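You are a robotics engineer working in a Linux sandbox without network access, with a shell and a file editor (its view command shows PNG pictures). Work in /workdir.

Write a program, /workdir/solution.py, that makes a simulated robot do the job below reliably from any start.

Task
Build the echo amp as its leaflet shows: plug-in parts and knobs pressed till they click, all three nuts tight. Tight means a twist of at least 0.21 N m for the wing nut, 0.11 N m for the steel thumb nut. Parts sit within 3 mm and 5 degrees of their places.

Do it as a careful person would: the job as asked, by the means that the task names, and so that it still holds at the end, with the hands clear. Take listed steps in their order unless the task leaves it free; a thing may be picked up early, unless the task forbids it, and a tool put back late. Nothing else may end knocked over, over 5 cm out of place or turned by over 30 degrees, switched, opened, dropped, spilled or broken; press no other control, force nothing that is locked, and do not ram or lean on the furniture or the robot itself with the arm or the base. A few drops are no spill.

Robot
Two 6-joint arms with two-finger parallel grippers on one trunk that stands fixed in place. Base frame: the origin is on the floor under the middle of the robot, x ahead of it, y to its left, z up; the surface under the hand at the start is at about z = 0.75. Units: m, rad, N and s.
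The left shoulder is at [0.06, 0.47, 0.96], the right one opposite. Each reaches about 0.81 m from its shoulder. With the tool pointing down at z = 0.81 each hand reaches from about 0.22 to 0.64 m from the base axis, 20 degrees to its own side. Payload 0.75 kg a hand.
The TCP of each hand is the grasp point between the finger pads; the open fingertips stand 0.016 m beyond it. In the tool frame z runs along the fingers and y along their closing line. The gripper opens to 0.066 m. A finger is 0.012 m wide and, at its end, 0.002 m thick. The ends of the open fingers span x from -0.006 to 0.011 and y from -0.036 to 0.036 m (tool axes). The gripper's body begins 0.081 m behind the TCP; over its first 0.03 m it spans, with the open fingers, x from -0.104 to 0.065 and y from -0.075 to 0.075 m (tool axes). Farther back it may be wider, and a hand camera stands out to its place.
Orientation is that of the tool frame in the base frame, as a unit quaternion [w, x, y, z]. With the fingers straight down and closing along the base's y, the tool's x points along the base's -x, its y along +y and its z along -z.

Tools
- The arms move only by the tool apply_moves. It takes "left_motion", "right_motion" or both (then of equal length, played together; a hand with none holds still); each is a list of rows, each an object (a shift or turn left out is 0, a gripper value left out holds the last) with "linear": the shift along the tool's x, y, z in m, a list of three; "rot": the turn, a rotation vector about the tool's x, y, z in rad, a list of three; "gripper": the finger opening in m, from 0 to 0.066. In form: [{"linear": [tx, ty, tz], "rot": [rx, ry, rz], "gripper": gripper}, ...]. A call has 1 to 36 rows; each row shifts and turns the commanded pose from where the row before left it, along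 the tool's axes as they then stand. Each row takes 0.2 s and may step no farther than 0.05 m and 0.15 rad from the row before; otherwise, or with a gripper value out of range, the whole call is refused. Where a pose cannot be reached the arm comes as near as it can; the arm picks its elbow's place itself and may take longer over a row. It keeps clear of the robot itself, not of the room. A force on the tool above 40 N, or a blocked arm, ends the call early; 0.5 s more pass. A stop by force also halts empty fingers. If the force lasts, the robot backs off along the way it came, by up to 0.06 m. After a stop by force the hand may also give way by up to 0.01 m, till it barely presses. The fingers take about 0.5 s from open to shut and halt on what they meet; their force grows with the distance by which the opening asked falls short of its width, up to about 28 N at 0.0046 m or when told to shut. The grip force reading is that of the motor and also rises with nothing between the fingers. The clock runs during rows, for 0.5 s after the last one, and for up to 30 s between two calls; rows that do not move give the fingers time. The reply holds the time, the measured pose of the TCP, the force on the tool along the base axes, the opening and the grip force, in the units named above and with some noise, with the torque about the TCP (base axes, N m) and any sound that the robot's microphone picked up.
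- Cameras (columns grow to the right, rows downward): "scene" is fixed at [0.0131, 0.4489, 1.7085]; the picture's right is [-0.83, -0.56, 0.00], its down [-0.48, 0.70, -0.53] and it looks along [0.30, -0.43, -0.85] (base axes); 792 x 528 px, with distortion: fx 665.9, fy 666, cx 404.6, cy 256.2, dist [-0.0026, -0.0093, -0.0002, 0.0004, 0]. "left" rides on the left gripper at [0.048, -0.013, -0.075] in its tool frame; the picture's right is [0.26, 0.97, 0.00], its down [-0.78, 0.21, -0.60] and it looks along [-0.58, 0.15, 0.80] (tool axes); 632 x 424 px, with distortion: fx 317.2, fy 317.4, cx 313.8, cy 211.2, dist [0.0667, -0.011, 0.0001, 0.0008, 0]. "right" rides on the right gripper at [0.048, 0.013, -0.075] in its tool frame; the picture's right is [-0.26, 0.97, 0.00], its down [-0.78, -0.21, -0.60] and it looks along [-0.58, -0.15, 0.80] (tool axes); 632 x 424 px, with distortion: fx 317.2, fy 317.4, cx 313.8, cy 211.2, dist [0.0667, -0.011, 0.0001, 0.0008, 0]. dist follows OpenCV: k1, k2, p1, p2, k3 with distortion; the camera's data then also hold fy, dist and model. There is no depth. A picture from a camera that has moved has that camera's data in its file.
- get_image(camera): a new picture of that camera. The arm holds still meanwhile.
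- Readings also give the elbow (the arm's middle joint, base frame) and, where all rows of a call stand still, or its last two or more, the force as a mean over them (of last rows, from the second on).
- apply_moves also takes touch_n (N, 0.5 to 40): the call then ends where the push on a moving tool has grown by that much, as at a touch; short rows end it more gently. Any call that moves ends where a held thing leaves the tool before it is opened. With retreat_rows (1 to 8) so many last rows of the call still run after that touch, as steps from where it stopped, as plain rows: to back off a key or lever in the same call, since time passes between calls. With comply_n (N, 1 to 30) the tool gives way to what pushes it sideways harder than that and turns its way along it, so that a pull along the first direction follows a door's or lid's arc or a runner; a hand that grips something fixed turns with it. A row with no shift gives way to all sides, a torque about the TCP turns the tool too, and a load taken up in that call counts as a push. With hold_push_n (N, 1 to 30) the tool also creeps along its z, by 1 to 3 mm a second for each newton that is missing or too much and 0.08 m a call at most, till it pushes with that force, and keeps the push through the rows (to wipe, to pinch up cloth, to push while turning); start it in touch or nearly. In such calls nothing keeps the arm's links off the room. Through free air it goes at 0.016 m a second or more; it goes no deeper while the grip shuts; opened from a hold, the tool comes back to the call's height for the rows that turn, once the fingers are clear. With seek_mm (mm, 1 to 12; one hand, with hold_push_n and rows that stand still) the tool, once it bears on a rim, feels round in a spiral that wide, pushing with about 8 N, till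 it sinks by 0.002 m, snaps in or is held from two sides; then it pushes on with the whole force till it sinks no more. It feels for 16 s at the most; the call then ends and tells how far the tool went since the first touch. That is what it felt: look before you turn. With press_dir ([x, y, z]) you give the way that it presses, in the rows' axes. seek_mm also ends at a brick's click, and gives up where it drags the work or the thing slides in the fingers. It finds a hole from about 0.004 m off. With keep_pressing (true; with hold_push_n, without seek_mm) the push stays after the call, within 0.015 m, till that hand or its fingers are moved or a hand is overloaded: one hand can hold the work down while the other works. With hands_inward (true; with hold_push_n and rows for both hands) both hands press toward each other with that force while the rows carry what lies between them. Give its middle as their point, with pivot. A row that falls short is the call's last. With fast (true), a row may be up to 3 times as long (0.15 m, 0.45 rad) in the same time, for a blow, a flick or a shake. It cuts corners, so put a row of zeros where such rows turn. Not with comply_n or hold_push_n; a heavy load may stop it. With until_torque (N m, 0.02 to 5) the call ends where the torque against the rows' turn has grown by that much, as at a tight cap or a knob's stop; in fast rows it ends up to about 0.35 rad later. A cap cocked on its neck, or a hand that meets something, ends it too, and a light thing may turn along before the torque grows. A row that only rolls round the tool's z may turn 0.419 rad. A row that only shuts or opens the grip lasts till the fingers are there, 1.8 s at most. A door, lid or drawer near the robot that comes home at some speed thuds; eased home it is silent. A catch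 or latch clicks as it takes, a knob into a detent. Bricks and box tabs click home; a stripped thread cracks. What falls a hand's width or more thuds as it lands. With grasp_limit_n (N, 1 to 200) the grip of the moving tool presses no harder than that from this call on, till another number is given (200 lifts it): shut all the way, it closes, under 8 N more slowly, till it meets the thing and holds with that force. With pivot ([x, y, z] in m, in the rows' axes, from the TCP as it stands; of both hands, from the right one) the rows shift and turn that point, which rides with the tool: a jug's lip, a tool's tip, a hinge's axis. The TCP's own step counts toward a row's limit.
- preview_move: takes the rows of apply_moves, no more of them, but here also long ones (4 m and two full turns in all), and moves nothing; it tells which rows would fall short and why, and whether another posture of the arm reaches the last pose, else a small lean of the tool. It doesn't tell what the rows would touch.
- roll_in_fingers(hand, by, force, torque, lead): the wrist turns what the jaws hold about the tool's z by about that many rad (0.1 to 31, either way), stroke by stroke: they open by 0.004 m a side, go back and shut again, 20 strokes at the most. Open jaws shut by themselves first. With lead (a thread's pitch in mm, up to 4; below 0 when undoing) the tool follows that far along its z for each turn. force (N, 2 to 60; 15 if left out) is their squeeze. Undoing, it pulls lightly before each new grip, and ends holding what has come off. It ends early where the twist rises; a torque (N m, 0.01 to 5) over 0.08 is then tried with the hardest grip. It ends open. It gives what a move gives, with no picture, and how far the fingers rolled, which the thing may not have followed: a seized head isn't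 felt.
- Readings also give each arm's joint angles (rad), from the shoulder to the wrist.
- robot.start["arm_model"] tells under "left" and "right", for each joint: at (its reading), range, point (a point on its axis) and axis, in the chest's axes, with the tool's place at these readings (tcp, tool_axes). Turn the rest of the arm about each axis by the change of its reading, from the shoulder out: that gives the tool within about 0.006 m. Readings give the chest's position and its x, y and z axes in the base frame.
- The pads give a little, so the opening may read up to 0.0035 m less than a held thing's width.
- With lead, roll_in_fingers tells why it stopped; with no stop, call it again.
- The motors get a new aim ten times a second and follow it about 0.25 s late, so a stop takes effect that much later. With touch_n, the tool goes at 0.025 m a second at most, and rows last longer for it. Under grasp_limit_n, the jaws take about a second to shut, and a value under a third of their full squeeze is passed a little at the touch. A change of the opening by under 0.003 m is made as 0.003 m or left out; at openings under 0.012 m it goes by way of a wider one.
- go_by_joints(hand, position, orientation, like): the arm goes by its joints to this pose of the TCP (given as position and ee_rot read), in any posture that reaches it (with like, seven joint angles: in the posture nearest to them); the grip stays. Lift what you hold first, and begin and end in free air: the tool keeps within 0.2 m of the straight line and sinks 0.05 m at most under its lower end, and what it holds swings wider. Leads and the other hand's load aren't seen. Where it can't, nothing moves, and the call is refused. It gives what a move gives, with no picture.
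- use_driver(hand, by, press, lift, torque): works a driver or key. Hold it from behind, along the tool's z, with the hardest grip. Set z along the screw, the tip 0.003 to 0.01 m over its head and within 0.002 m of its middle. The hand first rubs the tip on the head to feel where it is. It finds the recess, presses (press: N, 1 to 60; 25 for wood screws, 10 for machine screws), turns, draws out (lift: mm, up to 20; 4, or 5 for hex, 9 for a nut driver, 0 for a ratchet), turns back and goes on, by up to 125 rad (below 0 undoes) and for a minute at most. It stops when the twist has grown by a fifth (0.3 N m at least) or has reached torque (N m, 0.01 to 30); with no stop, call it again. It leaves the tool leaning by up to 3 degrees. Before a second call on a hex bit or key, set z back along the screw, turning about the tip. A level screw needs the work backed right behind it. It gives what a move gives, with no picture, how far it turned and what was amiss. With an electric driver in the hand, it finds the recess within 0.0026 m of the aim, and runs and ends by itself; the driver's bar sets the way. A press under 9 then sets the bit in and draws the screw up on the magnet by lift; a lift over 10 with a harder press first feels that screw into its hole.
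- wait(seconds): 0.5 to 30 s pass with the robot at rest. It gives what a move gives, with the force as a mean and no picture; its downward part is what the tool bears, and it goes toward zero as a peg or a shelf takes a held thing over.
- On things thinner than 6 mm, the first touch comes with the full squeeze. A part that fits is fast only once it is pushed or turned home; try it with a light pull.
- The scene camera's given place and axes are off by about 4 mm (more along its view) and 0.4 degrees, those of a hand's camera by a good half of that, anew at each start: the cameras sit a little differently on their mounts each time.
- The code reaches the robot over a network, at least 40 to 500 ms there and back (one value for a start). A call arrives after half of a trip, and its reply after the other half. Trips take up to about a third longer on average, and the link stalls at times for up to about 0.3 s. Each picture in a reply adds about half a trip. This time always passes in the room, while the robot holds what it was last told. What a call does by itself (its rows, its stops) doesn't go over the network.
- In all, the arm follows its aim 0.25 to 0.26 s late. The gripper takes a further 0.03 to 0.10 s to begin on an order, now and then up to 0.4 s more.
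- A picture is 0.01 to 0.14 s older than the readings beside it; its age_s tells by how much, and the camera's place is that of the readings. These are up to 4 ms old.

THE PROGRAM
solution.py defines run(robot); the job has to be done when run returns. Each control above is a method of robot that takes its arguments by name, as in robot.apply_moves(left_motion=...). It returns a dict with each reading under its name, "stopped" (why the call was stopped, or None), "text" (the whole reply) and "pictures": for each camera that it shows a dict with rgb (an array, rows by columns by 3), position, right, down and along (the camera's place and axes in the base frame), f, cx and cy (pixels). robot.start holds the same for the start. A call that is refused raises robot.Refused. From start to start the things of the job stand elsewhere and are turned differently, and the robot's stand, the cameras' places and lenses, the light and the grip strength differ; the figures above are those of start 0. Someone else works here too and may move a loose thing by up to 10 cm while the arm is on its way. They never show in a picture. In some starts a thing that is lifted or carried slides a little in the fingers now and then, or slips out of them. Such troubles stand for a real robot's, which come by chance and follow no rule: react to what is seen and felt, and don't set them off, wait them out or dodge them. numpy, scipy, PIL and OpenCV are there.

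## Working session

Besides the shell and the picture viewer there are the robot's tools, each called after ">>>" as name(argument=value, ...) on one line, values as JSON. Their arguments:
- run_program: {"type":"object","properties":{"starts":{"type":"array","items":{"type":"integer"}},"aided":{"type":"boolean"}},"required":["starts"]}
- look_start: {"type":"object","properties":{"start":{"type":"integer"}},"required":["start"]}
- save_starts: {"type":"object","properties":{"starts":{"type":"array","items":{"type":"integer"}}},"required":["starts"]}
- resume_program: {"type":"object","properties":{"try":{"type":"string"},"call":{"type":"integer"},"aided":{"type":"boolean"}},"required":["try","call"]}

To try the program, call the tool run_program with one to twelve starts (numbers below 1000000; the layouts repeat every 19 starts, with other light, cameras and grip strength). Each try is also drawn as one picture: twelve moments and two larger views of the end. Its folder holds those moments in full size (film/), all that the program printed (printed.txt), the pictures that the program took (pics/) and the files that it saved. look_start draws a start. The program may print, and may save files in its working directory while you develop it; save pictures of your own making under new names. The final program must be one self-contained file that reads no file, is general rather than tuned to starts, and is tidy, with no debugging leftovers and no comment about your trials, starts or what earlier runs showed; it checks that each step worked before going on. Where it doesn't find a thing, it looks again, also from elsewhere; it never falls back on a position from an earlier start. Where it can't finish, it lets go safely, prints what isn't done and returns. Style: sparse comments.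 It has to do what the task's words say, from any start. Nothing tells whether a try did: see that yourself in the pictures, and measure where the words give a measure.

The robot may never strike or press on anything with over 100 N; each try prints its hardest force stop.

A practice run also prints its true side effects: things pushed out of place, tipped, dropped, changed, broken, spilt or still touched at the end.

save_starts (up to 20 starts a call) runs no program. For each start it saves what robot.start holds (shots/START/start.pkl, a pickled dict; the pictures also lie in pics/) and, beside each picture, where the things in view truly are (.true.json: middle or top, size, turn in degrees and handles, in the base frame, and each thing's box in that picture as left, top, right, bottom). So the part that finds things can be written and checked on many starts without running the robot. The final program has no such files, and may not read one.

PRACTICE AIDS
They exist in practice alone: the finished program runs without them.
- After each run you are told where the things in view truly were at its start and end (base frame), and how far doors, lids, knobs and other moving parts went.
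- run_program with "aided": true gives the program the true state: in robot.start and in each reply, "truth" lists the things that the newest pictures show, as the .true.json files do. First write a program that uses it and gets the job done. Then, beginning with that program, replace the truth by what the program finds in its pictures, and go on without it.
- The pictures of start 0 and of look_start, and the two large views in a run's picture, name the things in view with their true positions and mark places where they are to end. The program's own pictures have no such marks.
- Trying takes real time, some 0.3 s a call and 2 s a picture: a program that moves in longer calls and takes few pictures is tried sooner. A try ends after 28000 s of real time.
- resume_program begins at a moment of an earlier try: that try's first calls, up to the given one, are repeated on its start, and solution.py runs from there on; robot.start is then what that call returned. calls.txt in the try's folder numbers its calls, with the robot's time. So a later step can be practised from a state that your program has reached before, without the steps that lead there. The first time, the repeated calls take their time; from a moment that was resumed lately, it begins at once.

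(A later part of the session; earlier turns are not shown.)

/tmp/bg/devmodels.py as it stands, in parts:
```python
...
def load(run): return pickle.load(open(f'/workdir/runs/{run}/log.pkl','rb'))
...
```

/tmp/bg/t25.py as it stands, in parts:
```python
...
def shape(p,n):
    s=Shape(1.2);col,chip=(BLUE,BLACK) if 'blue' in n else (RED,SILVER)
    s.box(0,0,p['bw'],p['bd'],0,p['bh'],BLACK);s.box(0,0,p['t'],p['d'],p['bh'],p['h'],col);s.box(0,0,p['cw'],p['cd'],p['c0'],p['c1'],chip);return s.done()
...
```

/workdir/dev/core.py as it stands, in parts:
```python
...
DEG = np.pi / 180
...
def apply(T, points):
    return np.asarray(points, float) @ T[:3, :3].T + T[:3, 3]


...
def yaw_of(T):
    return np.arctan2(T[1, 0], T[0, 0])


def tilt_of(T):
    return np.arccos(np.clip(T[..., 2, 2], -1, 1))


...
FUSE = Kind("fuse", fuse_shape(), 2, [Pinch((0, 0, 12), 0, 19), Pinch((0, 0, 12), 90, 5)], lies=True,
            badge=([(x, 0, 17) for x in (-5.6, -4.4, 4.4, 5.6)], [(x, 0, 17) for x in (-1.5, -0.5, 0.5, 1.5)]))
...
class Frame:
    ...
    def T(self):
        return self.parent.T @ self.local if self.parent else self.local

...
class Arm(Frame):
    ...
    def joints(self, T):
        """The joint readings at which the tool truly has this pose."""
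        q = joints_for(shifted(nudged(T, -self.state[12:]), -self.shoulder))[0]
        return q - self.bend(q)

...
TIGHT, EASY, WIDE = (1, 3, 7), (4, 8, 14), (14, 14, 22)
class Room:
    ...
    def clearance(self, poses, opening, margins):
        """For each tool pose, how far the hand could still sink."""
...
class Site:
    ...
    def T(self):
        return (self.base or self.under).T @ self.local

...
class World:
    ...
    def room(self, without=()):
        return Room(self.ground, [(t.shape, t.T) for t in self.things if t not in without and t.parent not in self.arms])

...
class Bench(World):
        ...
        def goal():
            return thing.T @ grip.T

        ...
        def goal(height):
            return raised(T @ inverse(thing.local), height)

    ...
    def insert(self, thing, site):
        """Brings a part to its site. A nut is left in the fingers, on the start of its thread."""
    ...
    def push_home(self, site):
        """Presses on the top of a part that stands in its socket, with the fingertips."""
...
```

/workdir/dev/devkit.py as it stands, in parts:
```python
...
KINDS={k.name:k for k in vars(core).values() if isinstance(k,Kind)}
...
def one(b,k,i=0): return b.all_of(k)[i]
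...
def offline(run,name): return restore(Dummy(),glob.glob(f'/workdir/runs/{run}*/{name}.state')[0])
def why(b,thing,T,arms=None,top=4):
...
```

View /tmp/a.png

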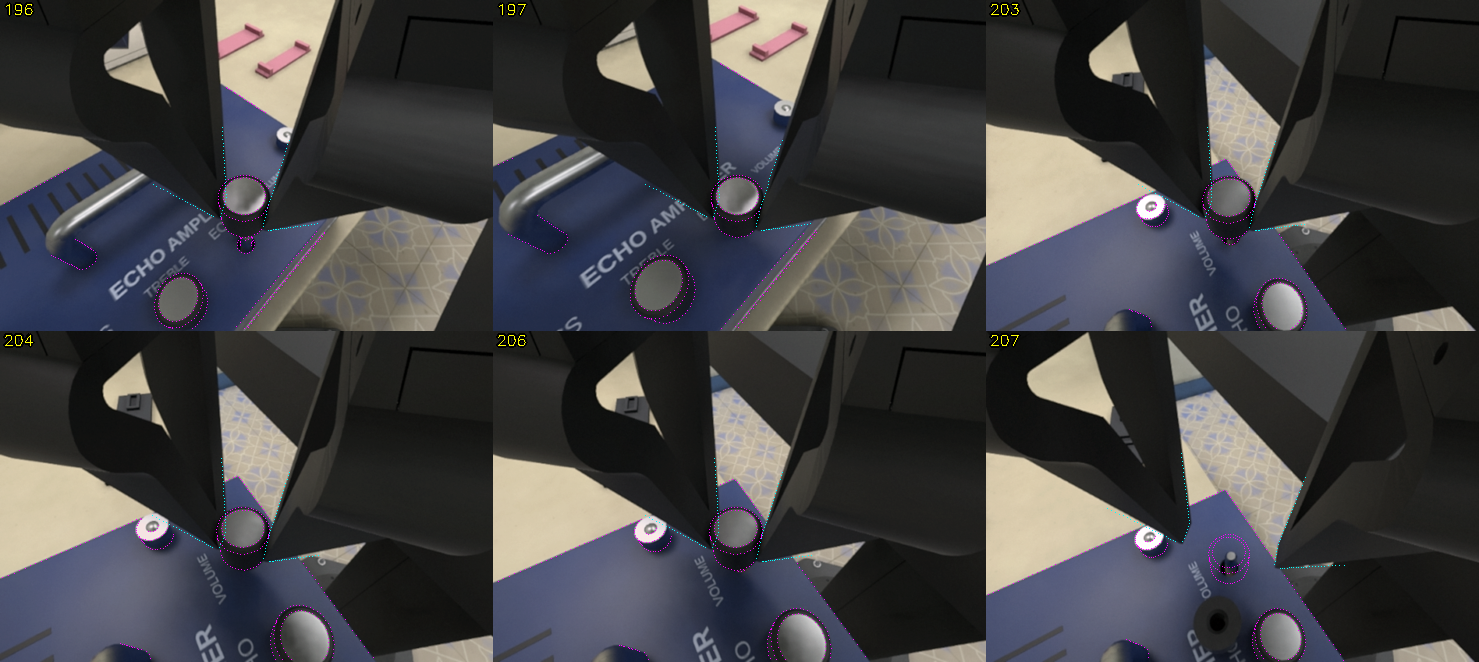

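```bash
cd /workdir/dev; python3 show.py 066_start228 C 203 204 206 207; cat > /tmp/q.py <<'E'
import sys;sys.path.insert(0,'/workdir/dev')
from devkit import *
for v in (196,197,198,202,203,204,205,206,207):
    d=pickle.load(open(f'/workdir/runs/066_start228/views/{v:03d}.pkl','rb'))
    est=[(n[:5],apply(T,KINDS[n].shape.middle).round(1).tolist(),round(tilt_of(T)/DEG,1)) for n,T,p in d['things'] if n in('knob',) ]
    tr=[(t['name'][-5:],(np.array(t['centre'])*1000).round(1).tolist(),t['tilt']) for t in d['truth'] if 'knob' in t['name']]
    print(v,d['tool'][:3,3].round(1),round(180-tilt_of(d['tool'])/DEG,1),round(d['gap'],1),'\n  est',est,'\n  tru',tr)
f=open('/workdir/runs/066_start228/joints.log','rb');L=[]
while 1:
    try: L.append(pickle.load(f))
    except EOFError: break
for r in L:
    if 2040<r['t']<2077: print(r['hand'][0],r['control'][:2],r['t'],r['T'][:3,3].round(1),r['q'].round(2),((r['aim']-r['q'])*1e3).round(),r['F'],round(r['gap'],1))
E
python3 /tmp/q.py
```

```text
196 [276.  -21.4 866.9] 0.5 17.4 
  est [('knob', [274.9, 18.2, 821.4], 0.4), ('knob', [275.1, 56.3, 821.5], 0.4), ('knob', [275.1, -19.7, 855.7], 0.4), ('knob', [603.6, 212.4, 758.2], 0.2)] 
  tru []
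197 [276.  -20.4 845.1] 0.6 17.4 
  est [('knob', [274.9, 18.2, 821.4], 0.4), ('knob', [275.1, 56.3, 821.5], 0.4), ('knob', [275.0, -18.7, 833.9], 0.5), ('knob', [603.6, 212.3, 758.2], 0.2)] 
  tru []
198 [275.4 -22.2 864.1] 0.3 36.6 
  est [('knob', [274.9, 18.3, 821.4], 0.4), ('knob', [275.1, 56.4, 821.5], 0.4), ('knob', [274.8, -19.7, 821.3], 0.4), ('knob', [603.6, 212.3, 758.2], 0.2)] 
  tru []
202 [445.4 203.2 788.2] 0.6 17.7 
  est [('knob', [275.2, 17.7, 821.3], 0.5), ('knob', [275.3, 55.8, 821.4], 0.4), ('knob', [275.1, -20.2, 821.3], 0.4), ('knob', [443.0, 202.2, 776.8], 0.4)] 
  tru []
203 [275.3 -57.8 861.9] 1.1 17.7 
  est [('knob', [275.2, 17.8, 821.3], 0.5), ('knob', [275.3, 55.9, 821.4], 0.4), ('knob', [275.0, -20.0, 821.4], 0.4), ('knob', [277.5, -55.9, 850.7], 1.0)] 
  tru []
204 [273.6 -59.3 845.2] 0.9 17.7 
  est [('knob', [275.2, 17.8, 821.3], 0.5), ('knob', [275.3, 55.9, 821.4], 0.4), ('knob', [275.0, -19.9, 821.4], 0.4), ('knob', [275.9, -57.4, 834.2], 0.7)] 
  tru []
205 [274.9 -59.8 846.1] 0.7 17.7 
  est [('knob', [275.2, 17.8, 821.3], 0.5), ('knob', [275.3, 55.9, 821.4], 0.4), ('knob', [275.0, -19.9, 821.4], 0.4), ('knob', [277.1, -57.9, 835.2], 0.5)] 
  tru []
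206 [274.7 -60.4 846.8] 0.9 17.7 
  est [('knob', [275.2, 17.8, 821.3], 0.5), ('knob', [275.3, 55.9, 821.4], 0.4), ('knob', [275.0, -19.9, 821.4], 0.4), ('knob', [277.1, -58.5, 836.1], 0.6)] 
  tru []
207 [274.6 -57.3 861.7] 0.7 37.2 
  est [('knob', [275.1, 17.7, 821.3], 0.5), ('knob', [275.3, 55.7, 821.4], 0.4), ('knob', [274.8, -20.1, 821.4], 0.5), ('knob', [275.3, -58.8, 821.1], 0.4)] 
  tru []
l ap 2045.3 [329.1 -14.4 894.1] [-1.06  0.79  0.91  0.01  1.44  0.68] [ -1.  -5. -20.   1.   8.  -2.] [-6.1 10.8 -0.3] 17.7
l ap 2050.3 [273.9 -58.3 862.2] [-1.19  0.91  0.78  0.02  1.46  1.16] [ -0. -14.  -5.  -5.  -2.   1.] [-6.  14.4 -0.3] 17.7
l go 2051.3 [275.  -61.3 861.3] [-1.17  0.92  0.79 -0.04  1.45  1.22] [  1. -38.   1.  -2.  -7.  -1.] [  6.2 -15.2  -1.7] 17.7
l go 2052.2 [272.2 -59.7 845.6] [-1.19  0.92  0.83  0.02  1.41  1.17] [-0. -8.  1.  2. -7. -7.] [ 0.9 -1.8  3.9] 17.7
l go 2053.2 [274.7 -59.4 855.2] [-1.17  0.92  0.8  -0.04  1.44  1.21] [  2. -41. -16.  -8.   3.   7.] [-0.2 -2.4 -5.8] 17.7
l go 2054.0 [273.4 -60.  845.9] [-1.19  0.92  0.83  0.01  1.4   1.16] [-3. -5. -6.  6. -1. -4.] [ 1.  -2.   3.8] 17.7
l go 2054.9 [274.  -60.5 842.3] [-1.19  0.92  0.83  0.01  1.39  1.16] [-3. -3.  0.  4. -6. -4.] [ 1.9 -5.1  9.2] 17.7
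l go 2055.7 [274.  -60.4 842.3] [-1.19  0.92  0.84  0.01  1.38  1.16] [-2.  9. -2.  1.  3. -4.] [  4.4 -10.4  13.7] 17.7
l go 2056.4 [274.  -60.4 842.3] [-1.19  0.92  0.84  0.01  1.38  1.16] [-2. 13. 11. -1. -0. -3.] [-2.3  8.4 13.2] 17.7
l go 2057.3 [274.7 -59.8 855.6] [-1.17  0.92  0.8  -0.04  1.44  1.22] [  3. -40. -18.  -9.   7.   3.] [ 1.8 -1.7 -6.1] 17.7
l go 2058.2 [273.3 -60.5 846.4] [-1.19  0.93  0.82  0.01  1.41  1.17] [ -1. -10.   4.   4.  -9. -10.] [ 1.7 -2.1  4.3] 17.7
l go 2059.2 [274.9 -60.1 855.7] [-1.17  0.92  0.79 -0.04  1.44  1.21] [  1. -45. -10.  -6.   0.   6.] [ 0.7 -2.1 -6. ] 17.7
l go 2060.0 [273.  -60.3 846.8] [-1.19  0.92  0.82  0.01  1.41  1.16] [-2. -9.  3.  5. -9. -5.] [ 0.2 -1.8  4. ] 17.7
l go 2060.8 [273.8 -61.  842.5] [-1.19  0.93  0.82  0.01  1.4   1.16] [ -2.  -8.  11.   3. -16.  -6.] [ 1.6 -3.9 10.1] 17.7
l go 2061.6 [273.9 -61.  842.5] [-1.19  0.92  0.83  0.01  1.39  1.16] [-2.  4.  9.  2. -7. -6.] [  4.6 -10.5  16. ] 17.7
l go 2062.4 [274.  -60.9 842.5] [-1.19  0.92  0.84  0.01  1.38  1.16] [-2. 12. 14. -0. -3. -6.] [ 1.8 -6.9 17.2] 17.7
l go 2063.2 [274.6 -60.1 855.5] [-1.17  0.92  0.8  -0.04  1.43  1.22] [  2. -38. -23.  -7.  10.   2.] [ 0.1 -2.9 -6.2] 17.7
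l go 2064.1 [273.2 -61.3 847.1] [-1.19  0.92  0.82  0.02  1.4   1.16] [-0. -7. -0.  2. -4. -1.] [ 1.  -2.8  3.1] 17.7
l go 2065.1 [274.9 -60.5 856.1] [-1.17  0.92  0.79 -0.04  1.44  1.22] [  3. -43. -10.  -8.   0.   4.] [ 1.1 -1.3 -6.5] 17.7
l go 2066.0 [272.9 -60.6 845.5] [-1.19  0.93  0.82  0.01  1.41  1.17] [ -1. -10.   1.   4.  -7.  -7.] [-0.8  2.1  3.1] 17.7
l go 2066.8 [273.6 -60.8 842.4] [-1.19  0.93  0.83  0.02  1.39  1.17] [-1. -5.  2.  0. -9. -4.] [ 0.9 -2.8  8.9] 17.7
l go 2067.7 [273.7 -60.8 842.4] [-1.19  0.93  0.83  0.02  1.39  1.17] [-1.  3.  7. -1. -6. -4.] [ 4.2 -9.6 13.8] 17.7
l go 2068.4 [273.8 -60.8 842.4] [-1.19  0.92  0.84  0.01  1.38  1.17] [-2. 13.  8. -1.  1. -5.] [ 1.5 -5.5 17.5] 17.7
l go 2069.2 [274.7 -59.8 839.8] [-1.19  0.93  0.84  0.01  1.38  1.17] [-4. 25. 26. -5.  1. -5.] [  5.  -10.   20.8] 18.3
l go 2070.1 [273.6 -58.1 829.9] [-1.19  0.94  0.85  0.02  1.37  1.17] [-2. 24. 22. -6. -5. -4.] [ 3.2 -6.7 22. ] 17.7
l go 2070.9 [273.9 -58.1 828.1] [-1.19  0.94  0.86  0.01  1.36  1.17] [-4. 40. 33. -9.  4. -5.] [ 4.8 -9.3 28.8] 16.5
l go 2072.0 [273.7 -58.5 828.2] [-1.19  0.94  0.86  0.01  1.36  1.17] [0. 0. 0. 0. 0. 0.] [-3.6  7.8 -2.5] 15.3
l go 2073.0 [273.6 -58.2 828.3] [-1.19  0.94  0.86  0.01  1.36  1.17] [ -0. -18.  -7.   1.  -2.  -0.] [-4.8 10.4 -0.9] 15.3
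l ap 2074.4 [273.6 -58.2 828.3] [-1.19  0.94  0.86  0.01  1.36  1.17] [ -0. -18.  -7.   1.  -2.  -0.] [ 1.9 -4.2  0.7] 37.2
l go 2075.3 [273.1 -57.9 859.9] [-1.19  0.91  0.8   0.01  1.45  1.17] [  1. -38. -17.  -0.   6.   0.] [ 1.  -1.3 -5.1] 37.2
l go 2076.1 [273.1 -57.8 861.9] [-1.19  0.91  0.8   0.01  1.45  1.17] [  1. -35. -22.  -1.  12.   0.] [ 3.5 -7.8 -5.1] 37.2
```

View /tmp/a.png

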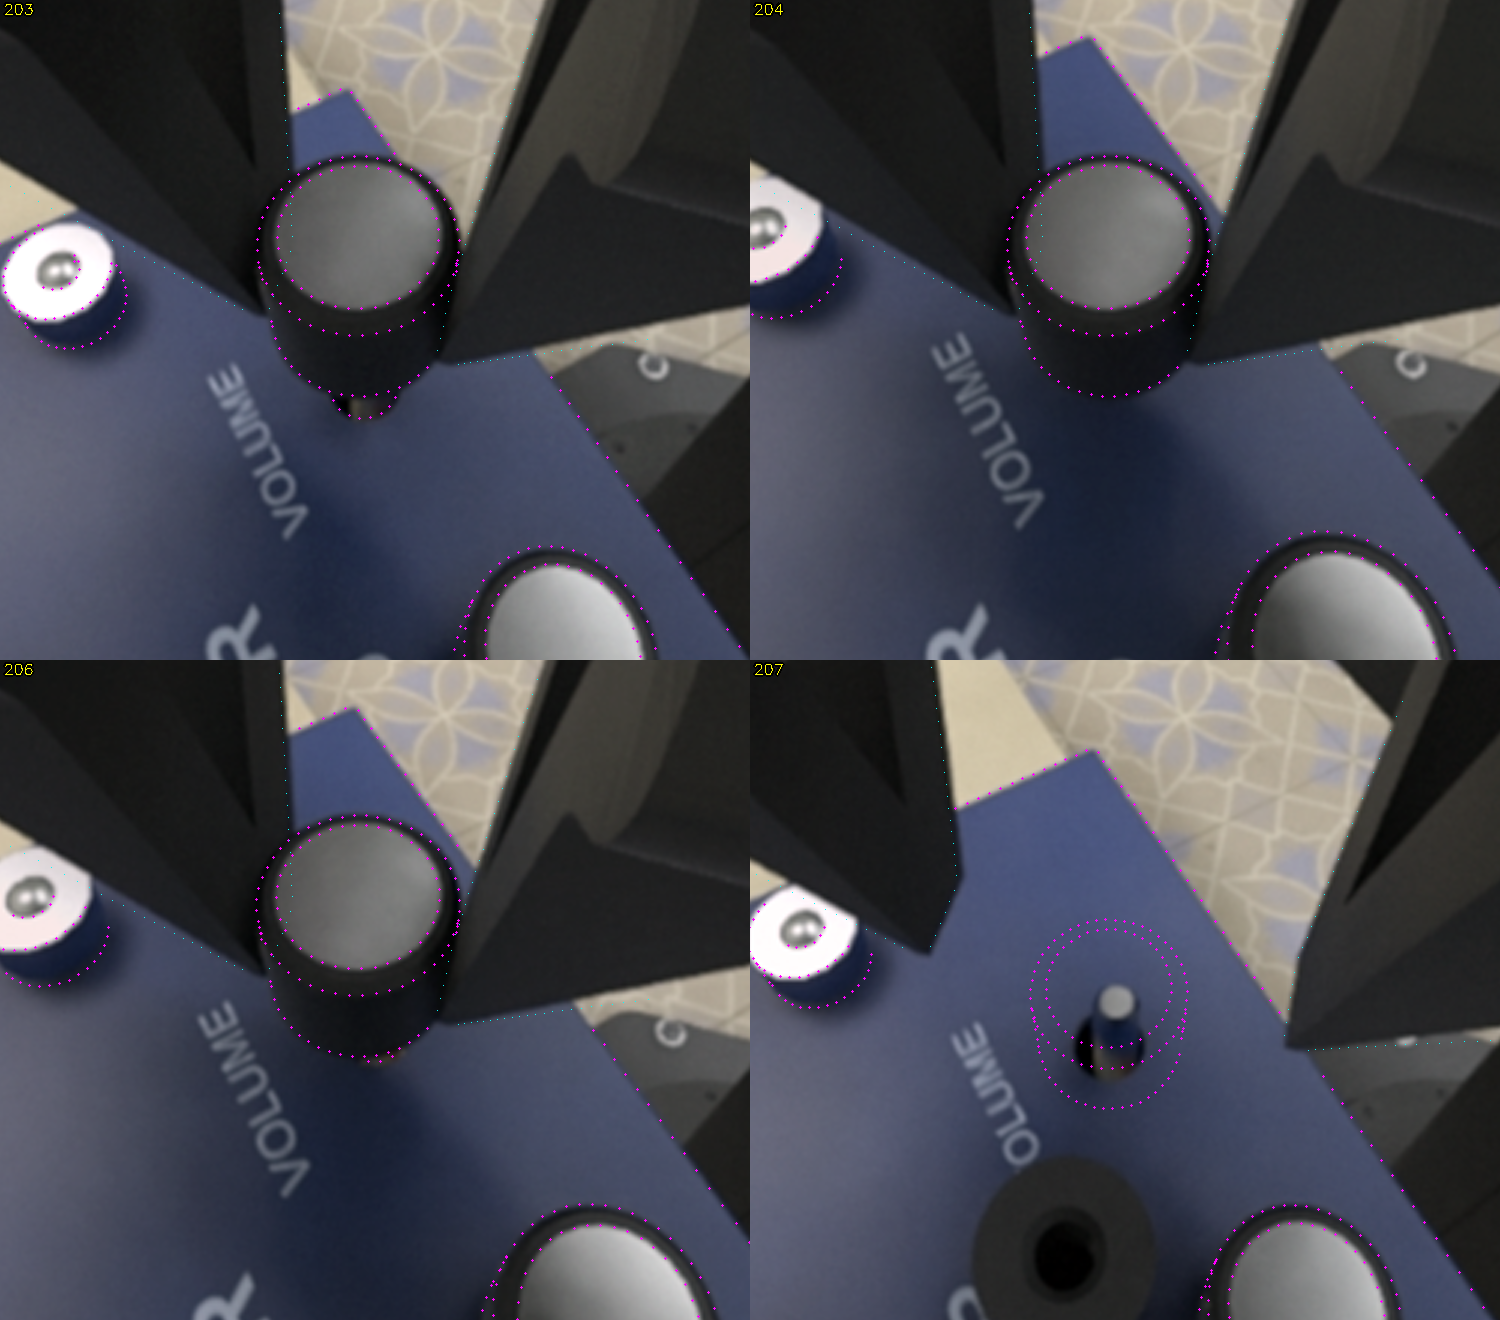

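```bash
cd /workdir/dev; sed -n '/^def knob_shape/,/^def cap_shape/p;/^def tone_shape/,/^def hood_shape/p' src/p2_parts.py; cat > t50.py <<'E'
# entry statistics per kind
import glob,re,collections,numpy as np,sys
S=collections.defaultdict(list)
for d in sorted(glob.glob('/workdir/runs/0[5-9]*_start*')):
    if int(d.split('/')[-1][:3])<int(sys.argv[1]): continue
    try: lines=open(d+'/log.txt').read().split('\n')
    except: continue
    k=None;cur=None
    for l in lines:
        m=re.match(r'===== \d+ (.*)',l)
        if m: k=m[1]
        m=re.match(r'\s+enter (\d+) (\d+) \[(.*?)\] \[(.*?)\] \[(.*?)\] \[(.*?)\]',l)
        if m:
            if m[1]=='0': cur=[d.split('/')[-1]];S[k].append(cur)
            cur.append((*map(float,m[4].split()),float(m[6].split()[2])))
        elif cur and 'press' in l and cur[-1]!='P' and cur[-1]!='S': cur.append('P')
        if cur and 'snap' in l and cur[-1]!='S': cur.append('S')
for k,v in S.items():
    n=[sum(isinstance(x,tuple) for x in c) for c in v]
    print(k,len(v),'attempts',dict(sorted(collections.Counter(n).items())))
    if k in sys.argv[2:]:
        for c,m in zip(v,n):
            if m>1: print('    ',c[0],' '.join(x if isinstance(x,str) else f'{x[0]:.1f}/{x[1]:.1f}' for x in c[1:]))
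E
python3 t50.py 55 knob
```

```text
def tone_shape():
    s = Shape(2.0)
    s.box(0, 0, 152, 26, 0, 1.6, BROWN)
    for i in (-1, 1):
        s.spot(71 * i, 6, 2.25, 1.6, SILVER)
    for x, _ in SHAFTS:
        s.box(x, 0, 13.5, 13.5, 1.6, 11.4, POT)
        s.drum(x, 0, 3, 11.4, 45, STEEL)
    s.box(0, 9.4, 14, 5, 1.6, 7.6, WHITE)
    return s.done()


def hood_shape():
def knob_shape():
    s = Shape(1.2)
    s.drum(0, 0, 9.5, 0, 14.8, BLACK)
    s.drum(0, 0, 8.6, 14.8, 16, BLACK, rims=(), sides=False)
    s.spot(0, 0, 7.55, 16, SILVER)
    return s.done()


def cap_shape():
ring transformer 68 attempts {1: 68}
clamp disc 64 attempts {1: 64}
wing nut 51 attempts {1: 51}
tone board 67 attempts {1: 67}
main board 63 attempts {1: 63}
fuse 48 attempts {1: 48}
relay 49 attempts {1: 43, 2: 3, 3: 3}
capacitor 96 attempts {1: 96}
heat sink 73 attempts {1: 67, 2: 4, 3: 2}
blue module 50 attempts {1: 48, 2: 1, 3: 1}
red module 47 attempts {1: 47}
hood 58 attempts {1: 58}
thumb nut 91 attempts {1: 89, 4: 2}
knob 180 attempts {1: 179, 3: 1}
     066_start228 0.8/10.2 0.9/10.5 0.8/10.6 P
```

```bash
cd /workdir/dev; python3 t50.py 55 relay "heat sink" "blue module" "thumb nut" | grep -v attempts; python3 - <<'E'
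import glob,re,numpy as np
H=[]
for d in sorted(glob.glob('/workdir/runs/06*_start*')):
    try: t=open(d+'/log.txt').read()
    except: continue
    for b in t.split('=====')[1:]:
        if 'knob' in b.split('\n')[0]:
            m=re.search(r'enter 0 \d \[(.*?)\] \[(.*?)\] \[.*?\] \[(.*?)\]',b)
            if m: H.append([*map(float,m[1].split()),*map(float,m[2].split()),float(m[3].split()[2])])
H=np.array(H);print(np.percentile(H,[0,5,25,50,75,95,100],axis=0).round(2));print(np.sort(H[:,3])[-12:])
E
```

```text
     055_start60 0.4/2.8 1.1/0.1 S
     057_start76 0.1/2.6 0.7/3.0 0.8/3.1 P S
     057_start78 0.3/3.0 S 1.1/-0.1
     065_start211 1.9/5.5 0.2/4.4 S 1.1/0.9
     066_start228 1.0/4.5 0.8/4.6 S 0.9/0.4
     066_start230 0.5/3.1 S 0.4/-0.4
     055_start60 1.1/4.2 2.0/4.5 1.6/2.1 P S
     057_start77 1.4/2.9 0.8/-0.6 P
     064_start208 1.0/2.8 1.4/3.0 0.8/2.5 P
     064_start208 0.5/2.9 0.9/2.1 P S
     064_start209 0.8/4.0 0.5/1.2 S
     065_start213 1.1/4.1 0.5/-0.3 P
     065_start218 1.3/5.2 0.2/3.0 0.2/3.0 S
     066_start232 1.2/2.7 0.4/0.6 P S
     057_start77 2.1/9.8 0.9/9.6 0.6/8.9 1.7/8.8
     064_start204 1.1/9.2 1.3/9.2 1.3/9.4 2.9/3.6
[[ 0.04 11.94  0.04  6.15  2.4 ]
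 [ 0.15 13.45  0.14  6.62  3.4 ]
 [ 0.25 13.93  0.33  7.3   3.8 ]
 [ 0.39 14.42  0.5   7.54  4.1 ]
 [ 0.53 14.72  0.63  8.03  4.4 ]
 [ 0.68 15.27  0.92  8.6   4.9 ]
 [ 0.8  15.52  1.28 10.22 13.2 ]]
[ 8.32  8.34  8.41  8.51  8.58  8.6   8.61  8.68  9.03  9.15  9.61 10.22]
```

```bash
cd /workdir/dev; grep -h "PLAN fuse" ../runs/*_start{22,41,60,212,231}/log.txt | cut -c1-150; grep -h "PLAN fuse" ../runs/0[56]*/log.txt | awk '$6>25 && $6<26' | cut -c1-120; cat > /tmp/q.py <<'E'
import sys;sys.path.insert(0,'/workdir/dev')
from devkit import *
b=offline('066_start231','s7_0');t=one(b,FUSE);print(t.middle,yaw_of(t.T)/DEG,t.T[:3,:3].round(2));why(b,t,t.T,top=12)
ims=[]
for run,s in (('066_start231','s7_0'),('065_start212','s7_0')):
    b=offline(run,s)
    m=b.room().maps[0][400:680,500:900];g=b.ground[400:680,500:900]
    im=np.zeros(m.shape+(3,),np.uint8);im[...,1]=np.clip((m-750)*1+60*(m>750),0,255);im[...,2]=np.clip((g-750)*1+90*(g>750),0,255);im[...,0]=80*(g<750)
    ims.append(cv2.resize(im[::-1,::-1],None,fx=1.5,fy=1.5,interpolation=0))
start,log=pickle.load(open('/workdir/runs/066_start231/tour1.pkl','rb'))
P=[cv2.resize(cv2.imdecode(log[k]['pic']['rgb'],1)[...,::-1],(600,402)) for k in (23,27)]
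cv2.imwrite('/tmp/a.png',np.vstack([np.hstack(ims),np.hstack(P)]))
b=offline('066_start228','f2');arm=b.arms[0];site=b.sites[-1]
def tr(arm,goal,opening): print(arm.name,arm.place,goal[:3,3],yaw_of(goal),yaw_of(arm.T),arm.joints(goal),arm.q);b.goal=goal;raise KeyError
b.travel=tr
try: b.push_home(site)
except KeyError: pass
print(b.room().clearance(np.array([arm.T,b.goal]),37,WIDE),b.room().clearance(np.array([arm.T,b.goal]),37,EASY))
E
python3 /tmp/q.py
```

```text
PLAN fuse right grip 100 25.37996256892433 tilt 32 at [ 675. -234.  752.] stop (array([ 392., -388.,  752.]), 90) cost 26.3 0.8s
PLAN fuse right grip 92 25.37996256892433 tilt 48 at [ 693. -230.  752.] stop (array([ 401., -390.,  752.]), 90) cost 33.2 1.1s
PLAN fuse right grip 27 19.0 tilt 40 at [ 403. -387.  752.] stop (array([ 420., -370.,  750.]), 0) cost 9.3 0.8s
PLAN fuse right grip 0 19.0 tilt 0 at [ 421. -372.  750.] stop None cost 0.0 0.0s
PLAN fuse right grip 100 25.37996256892433 tilt 32 at [ 674. -234.  752.] stop (array([ 392., -388.,  752.]), 90) cost 26.3 1.2s
PLAN fuse right grip 23 19.0 tilt 40 at [ 392. -385.  752.] stop (array([ 410., -360.,  750.]), 0) cost 9.3 1.2s
PLAN fuse right grip 0 19.0 tilt 0 at [ 409. -359.  750.] stop None cost 0.0 0.0s
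PLAN fuse right grip 100 25.37996256892433 tilt 32 at [ 676. -234.  752.] stop (array([ 402., -378.,  752.]), 90) 26.4
PLAN fuse right grip 23 19.0 tilt 40 at [ 404. -377.  752.] stop (array([ 420., -370.,  750.]), 0) 9.3
PLAN fuse right grip 0 19.0 tilt 0 at [ 421. -371.  750.] stop None 0.0
PLAN fuse right grip 100 25.37996256892433 tilt 32 at [ 675. -234.  752.] stop (array([ 392., -388.,  752.]), 90) 26.3
PLAN fuse right grip 90 25.37996256892433 tilt 32 at [ 696. -255.  753.] stop (array([ 401., -340.,  752.]), 90) cost 23
PLAN fuse right grip 100 25.37996256892433 tilt 32 at [ 675. -234.  752.] stop (array([ 392., -388.,  752.]), 90) cost 2
PLAN fuse right grip 92 25.37996256892433 tilt 48 at [ 693. -230.  752.] stop (array([ 401., -390.,  752.]), 90) cost 33
PLAN fuse right grip 100 25.37996256892433 tilt 32 at [ 674. -234.  752.] stop (array([ 392., -388.,  752.]), 90) cost 2
PLAN fuse right grip 100 25.37996256892433 tilt 32 at [ 696. -253.  753.] stop (array([ 401., -340.,  752.]), 90) cost 2
PLAN fuse right grip 89 25.37996256892433 tilt 40 at [ 609. -294.  753.] stop (array([ 422., -512.,  752.]), 90) cost 24
PLAN fuse right grip 100 25.37996256892433 tilt 32 at [ 676. -234.  752.] stop (array([ 402., -378.,  752.]), 90) 26.4
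PLAN fuse right grip 100 25.37996256892433 tilt 32 at [ 696. -253.  753.] stop (array([ 401., -340.,  752.]), 90) 23.6
PLAN fuse right grip 89 25.37996256892433 tilt 40 at [ 609. -293.  753.] stop (array([416., -63., 752.]), 90) 26.7
PLAN fuse right grip 100 25.37996256892433 tilt 32 at [ 675. -234.  752.] stop (array([ 392., -388.,  752.]), 90) 26.3
PLAN fuse right grip 100 25.37996256892433 tilt 32 at [ 696. -255.  752.] stop (array([ 401., -340.,  752.]), 90) 23.6
[ 676.28 -225.91  752.36] -8.423458047640926 [[ 0.99  0.   -0.15]
 [-0.15 -0.   -0.99]
 [-0.    1.   -0.  ]]
     r g87 w25.37996256892433 lean 32 cost 7.1 spare 37 body/tip/shank [19.  0. 21.]
     r g89 w25.37996256892433 lean 40 cost 9.3 spare 46 body/tip/shank [ 8.  0. 18.]
     r g103 w25.37996256892433 lean 40 cost 9.3 spare 44 body/tip/shank [ 4.  0. 20.]
     r g105 w25.37996256892433 lean 48 cost inf spare 44 body/tip/shank [-10.   0.  16.]
     r g91 w25.37996256892433 lean 48 cost inf spare 43 body/tip/shank [-12.   0.  14.]
     r g78 w17.05 lean 48 cost inf spare 38 body/tip/shank [ -70.    0. -158.]
     r g66 w17.05 lean 48 cost inf spare 38 body/tip/shank [ -55.    0. -165.]
     r g101 w25.37996256892433 lean 32 cost inf spare 34 body/tip/shank [-183.    0.   23.]
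     r g76 w17.05 lean 40 cost inf spare 35 body/tip/shank [-120.    0. -184.]
     r g64 w17.05 lean 40 cost inf spare 34 body/tip/shank [-105.    0. -191.]
     r g74 w17.05 lean 32 cost inf spare 27 body/tip/shank [-172.    0. -213.]
     r g62 w17.05 lean 32 cost inf spare 24 body/tip/shank [-156.    0. -221.]grep: ../runs/*_start22/log.txt: No such file or directory
Traceback (most recent call last):
  File "/tmp/q.py", line 6, in <module>
    b=offline(run,s)
  File "/workdir/dev/devkit.py", line 101, in offline
    def offline(run,name): return restore(Dummy(),glob.glob(f'/workdir/runs/{run}*/{name}.state')[0])
                                                  ~~~~~~~~~~~~~~~~~~~~~~~~~~~~~~~~~~~~~~~~~~~~~~~^^^
IndexError: list index out of range
```

View /tmp/a.png

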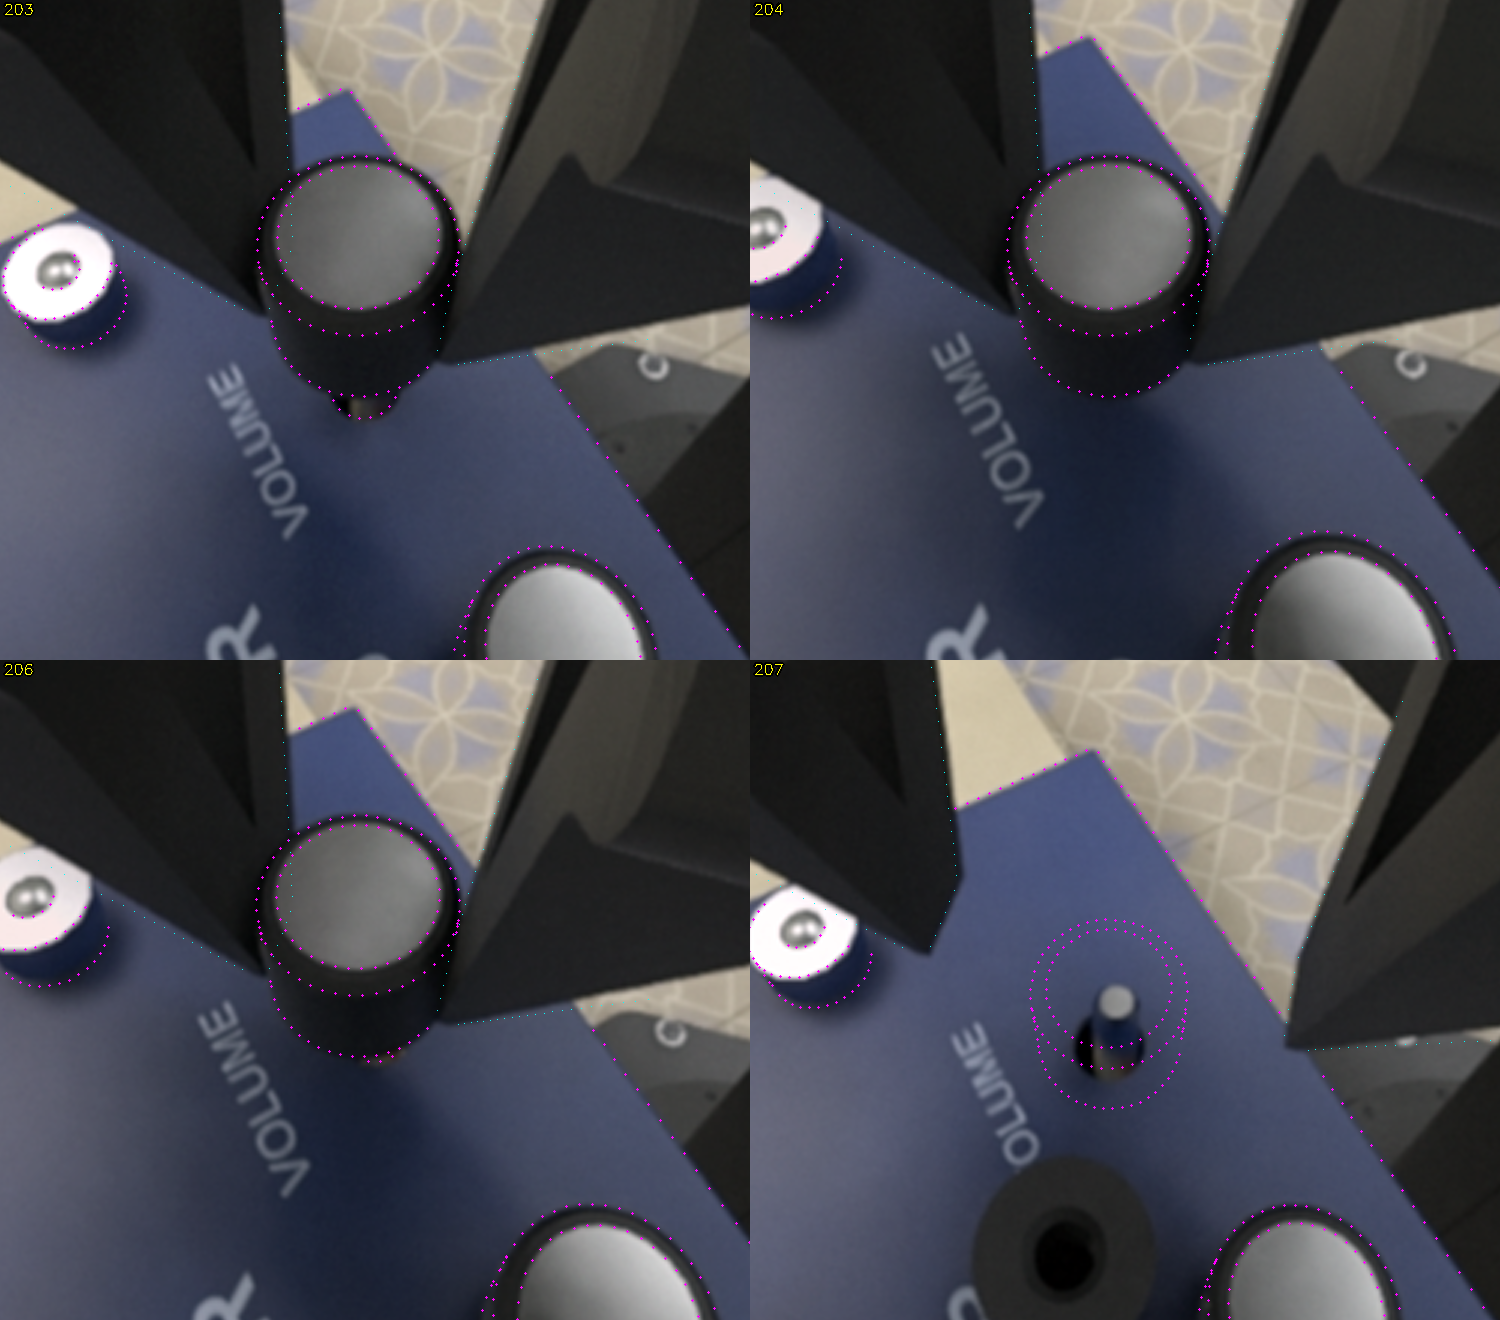

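```bash
cd /workdir/dev; sed -i "s/('065_start212','s7_0')/('066_start235','s7_0')/" /tmp/q.py; python3 /tmp/q.py | tail -4; sed -n '/^def fuse_shape/,/^def sink_shape/p' src/p2_parts.py; sed -n '/^FINGER/,/^LEANS/p' src/p2_parts.py | head -30; grep -n "^PINCH\|^TIP\|^MAKESHIFT\|^TABLE_" src/*.py
```

```text
     r g74 w17.05 lean 32 cost inf spare 27 body/tip/shank [-172.    0. -213.]
     r g62 w17.05 lean 32 cost inf spare 24 body/tip/shank [-156.    0. -221.]
left [274.62 -57.27 861.74] [273.   -56.78 870.11] -0.7833582956920658 0.7896129784898607 [-1.18  0.89  0.81  0.01  1.45  2.74] [-1.19  0.91  0.8   0.01  1.45  1.17]
[17.82 26.2 ] [35.75 43.75]
def fuse_shape():
    s = Shape(1.2)
    s.box(0, 0, 18.8, 4.8, 0, 17, YELLOW)
    for i in (-1, 1):
        s.box(5 * i, 0, 3.2, 1.7, 17, 17.05, SILVER)
    return s.done()


def sink_shape():
FINGER = [(16, -1.3, 7.5, 0, 2), (-15, -12.5, 15, 3, 15.1), (-45, -26, 29, 3, 27), (-78, -26, 29, 0, 30)]


def finger_shape(side, margin):
    s = Shape(1.5)
    rings = [[(x, side * u, z + margin) for x in (x0 - margin, x1 + margin) for u in (inner, outer + margin)]
             for z, x0, x1, inner, outer in FINGER]
    for near, far in zip(rings, rings[1:]):
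        s.wedge(near + far, BLACK)
    for k in (0, 3):
        s.line(rings[0][k], rings[1][k])
    s.line(rings[0][0], rings[0][2])
    return s.done()


TIP = 16.0
PINCH = np.array([3.0, 0.0, 11.0])
DOWN = np.diag([-1.0, 1.0, -1.0])
YAWS = spin(np.arange(24) * np.pi / 12)
MAKESHIFT = 5.0
LEANS = (0, 8, -8, 16, -16, 24, -24, 32, -32, 40, -40, 48, -48)
src/p1_geom.py:17:TABLE_Z, TABLE_EDGE = 750.0, 265.0
src/p2_parts.py:193:TIP = 16.0
src/p2_parts.py:194:PINCH = np.array([3.0, 0.0, 11.0])
src/p2_parts.py:197:MAKESHIFT = 5.0
src/p6_room.py:17:TIP_POINTS = skin((16, -3, 9, 0, 2.3), (-15, -13, 16, 0, 15.5), 3.5)
```

View /tmp/a.png

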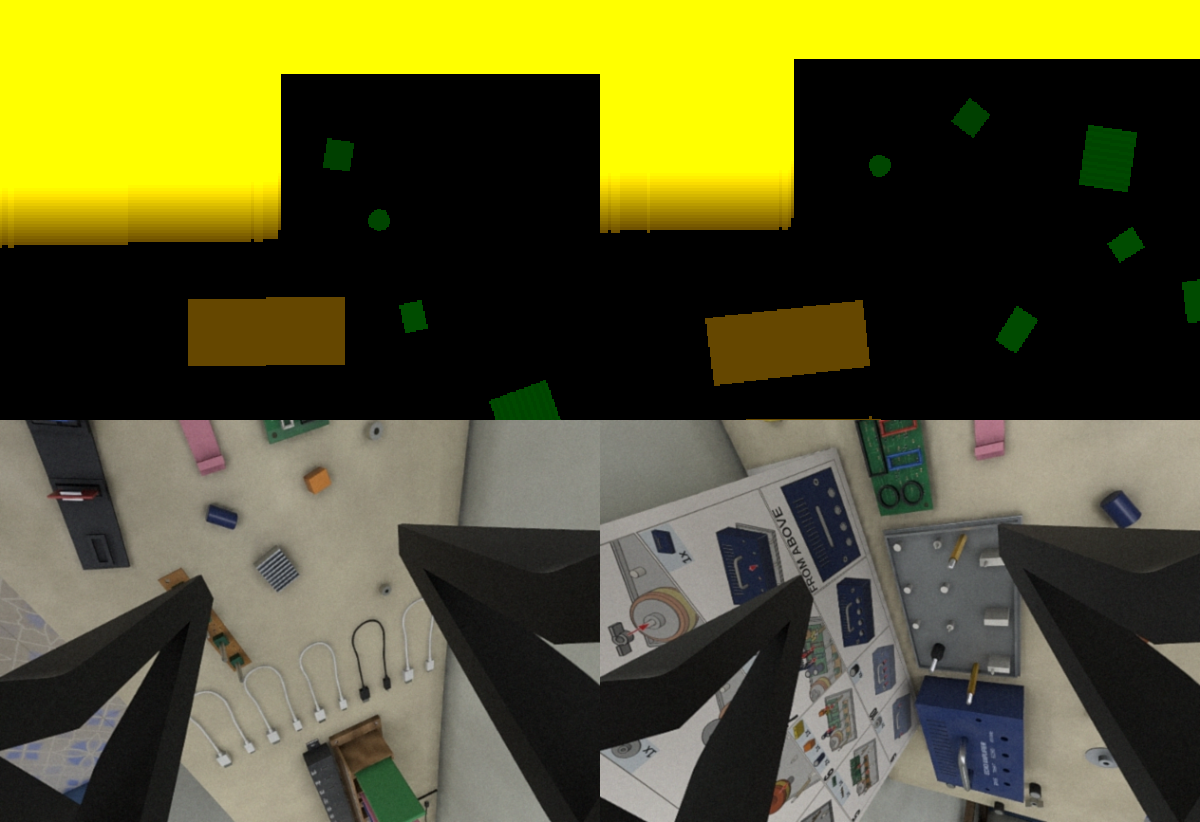

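```bash
cd /workdir/dev; cat > t51.py <<'E'
# outcome of grips by kind, width and tilt
import glob,re,collections,sys
S=collections.defaultdict(lambda:[0,[]])
for d in sorted(glob.glob('/workdir/runs/0[5-9]*_start*')):
    if int(d.split('/')[-1][:3])<int(sys.argv[1]): continue
    try: t=open(d+'/log.txt').read()
    except: continue
    for b in t.split('PLAN ')[1:]:
        m=re.match(r'(.*?) (left|right) grip (\d+) (\S+) tilt (\d+) .*? stop (None|.*?, (\d+)\))',b)
        if not m: continue
        b=b.split('=====')[0];f=re.search(r"FAIL \w+\(.(.*?).\) ",b)
        k=(m[1][:5],round(float(m[4]),1));S[k][0]+=1
        if f and 'not where it was' not in f[1] and 'left the' not in f[1] and 'no way' not in f[1]: S[k][1].append(d.split('/')[-1].replace('_start','/')+f' t{m[5]} '+re.sub('the |'+m[1]+' ?','',f[1])[:22])
for k in sorted(S): print(k,S[k][0],S[k][1])
E
python3 t51.py 55
```

```text
('blue ', 5.0) 52 ['064/208 t0 is not in its socket', '064/208 t0 is not in its socket']
('capac', 16.0) 262 ['060/136 t0 tone board did not sta']
('capac', 26.0) 3 []
('clamp', 16.0) 113 ['058/114 t1 dropped', '058/116 t1 dropped', '058/118 t1 dropped', '058/120 t1 dropped', '058/122 t1 dropped', '058/124 t1 dropped', '058/126 t1 dropped', '058/126 t1 grip missed ', '058/126 t0 grip missed ', '058/128 t1 dropped', '058/129 t0 dropped', '058/131 t1 dropped', '059/118 t1 dropped', '059/122 t0 dropped', '059/124 t0 dropped', '059/126 t1 dropped', '059/128 t1 dropped', '059/129 t1 dropped', '059/131 t0 dropped', '059/131 t16 grip missed ', '059/131 t16 grip missed ', '059/133 t8 dropped', '059/135 t1 dropped', '064/200 t24 is not in fingers as i', '065/210 t0 is not in fingers as i']
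('fuse', 17.1) 1 []
('fuse', 19.0) 134 []
('fuse', 25.4) 8 ['066/231 t32 grip missed ']
('heat ', 14.0) 96 []
('heat ', 32.0) 3 []
('heat ', 40.0) 132 ['055/71 t50 grip missed ', '055/71 t42 grip missed ']
('hood', 9.0) 103 ['057/91 t8 is not seated', '058/114 t0 dropped', '058/116 t0 dropped', '058/118 t0 dropped', '058/120 t0 dropped', '058/122 t0 dropped', '058/126 t0 dropped', '059/118 t0 dropped', '059/122 t0 dropped', '059/124 t0 dropped', '059/128 t0 dropped', '059/129 t0 dropped', '059/131 t0 dropped', '059/133 t0 dropped', '059/135 t0 dropped', '065/211 t0 grip missed ']
('knob', 19.0) 226 ['066/228 t0 no free way for arm']
('main ', 11.5) 27 ['055/62 t8 grip missed ', '058/114 t8 dropped', '058/118 t8 dropped', '059/118 t8 dropped', '059/128 t24 dropped', '059/133 t8 dropped']
('main ', 54.0) 15 []
('main ', 56.0) 47 ['058/116 t0 dropped', '058/120 t8 dropped', '058/122 t8 dropped', '058/126 t8 dropped', '058/126 t8 is not in fingers as i', '058/126 t8 is not in fingers as i', '059/122 t0 dropped', '059/124 t0 dropped', '059/126 t0 dropped', '059/129 t0 dropped', '059/131 t8 dropped', '059/135 t0 dropped']
('red m', 5.0) 51 []
('relay', 15.0) 55 []
('relay', 19.0) 7 []
('relay', 24.0) 3 []
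('ring ', 56.0) 147 ['055/75 t1 is not in fingers as i', '058/114 t0 dropped', '058/116 t0 dropped', '058/118 t0 dropped', '058/120 t0 dropped', '058/122 t0 dropped', '058/124 t8 is not in fingers as i', '058/124 t0 dropped', '058/126 t2 dropped', '058/128 t0 dropped', '058/129 t8 dropped', '058/131 t8 dropped', '059/118 t0 dropped', '059/122 t0 dropped', '059/124 t0 dropped', '059/126 t0 dropped', '059/128 t0 dropped', '059/128 t24 did not stay as it was', '059/129 t8 dropped', '059/131 t0 dropped', '059/131 t13 did not stay as it was', '059/133 t1 dropped', '059/135 t0 dropped']
('thumb', 14.0) 179 ['055/71 t0 is not in its place']
('tone ', 6.0) 1 ['063/128 t25 did not stay as it was']
('tone ', 13.5) 110 ['057/86 t0 is not in fingers as i', '058/114 t0 dropped', '058/116 t0 dropped', '058/118 t0 dropped', '058/120 t2 dropped', '058/122 t24 dropped', '058/126 t0 dropped', '059/118 t0 dropped', '059/122 t24 dropped', '059/124 t1 dropped', '059/124 t8 is not seated', '059/126 t0 dropped', '059/126 t35 did not stay as it was', '059/128 t16 dropped', '059/128 t33 grip missed ', '059/128 t34 grip missed ', '059/128 t42 stopped (left hand): f', '059/129 t0 dropped', '059/129 t31 grip missed ', '059/131 t0 dropped', '059/131 t7 is not in fingers as i', '059/133 t0 dropped', '059/135 t0 dropped', '060/139 t0 no free way for arm', '060/144 t0 no free way for arm', '062/128 t33 grip missed ']
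('wing ', 13.0) 64 ['064/206 t0 grip missed ']
('wing ', 13.5) 6 []
('wing ', 31.5) 1 []
('wing ', 32.0) 3 []
```

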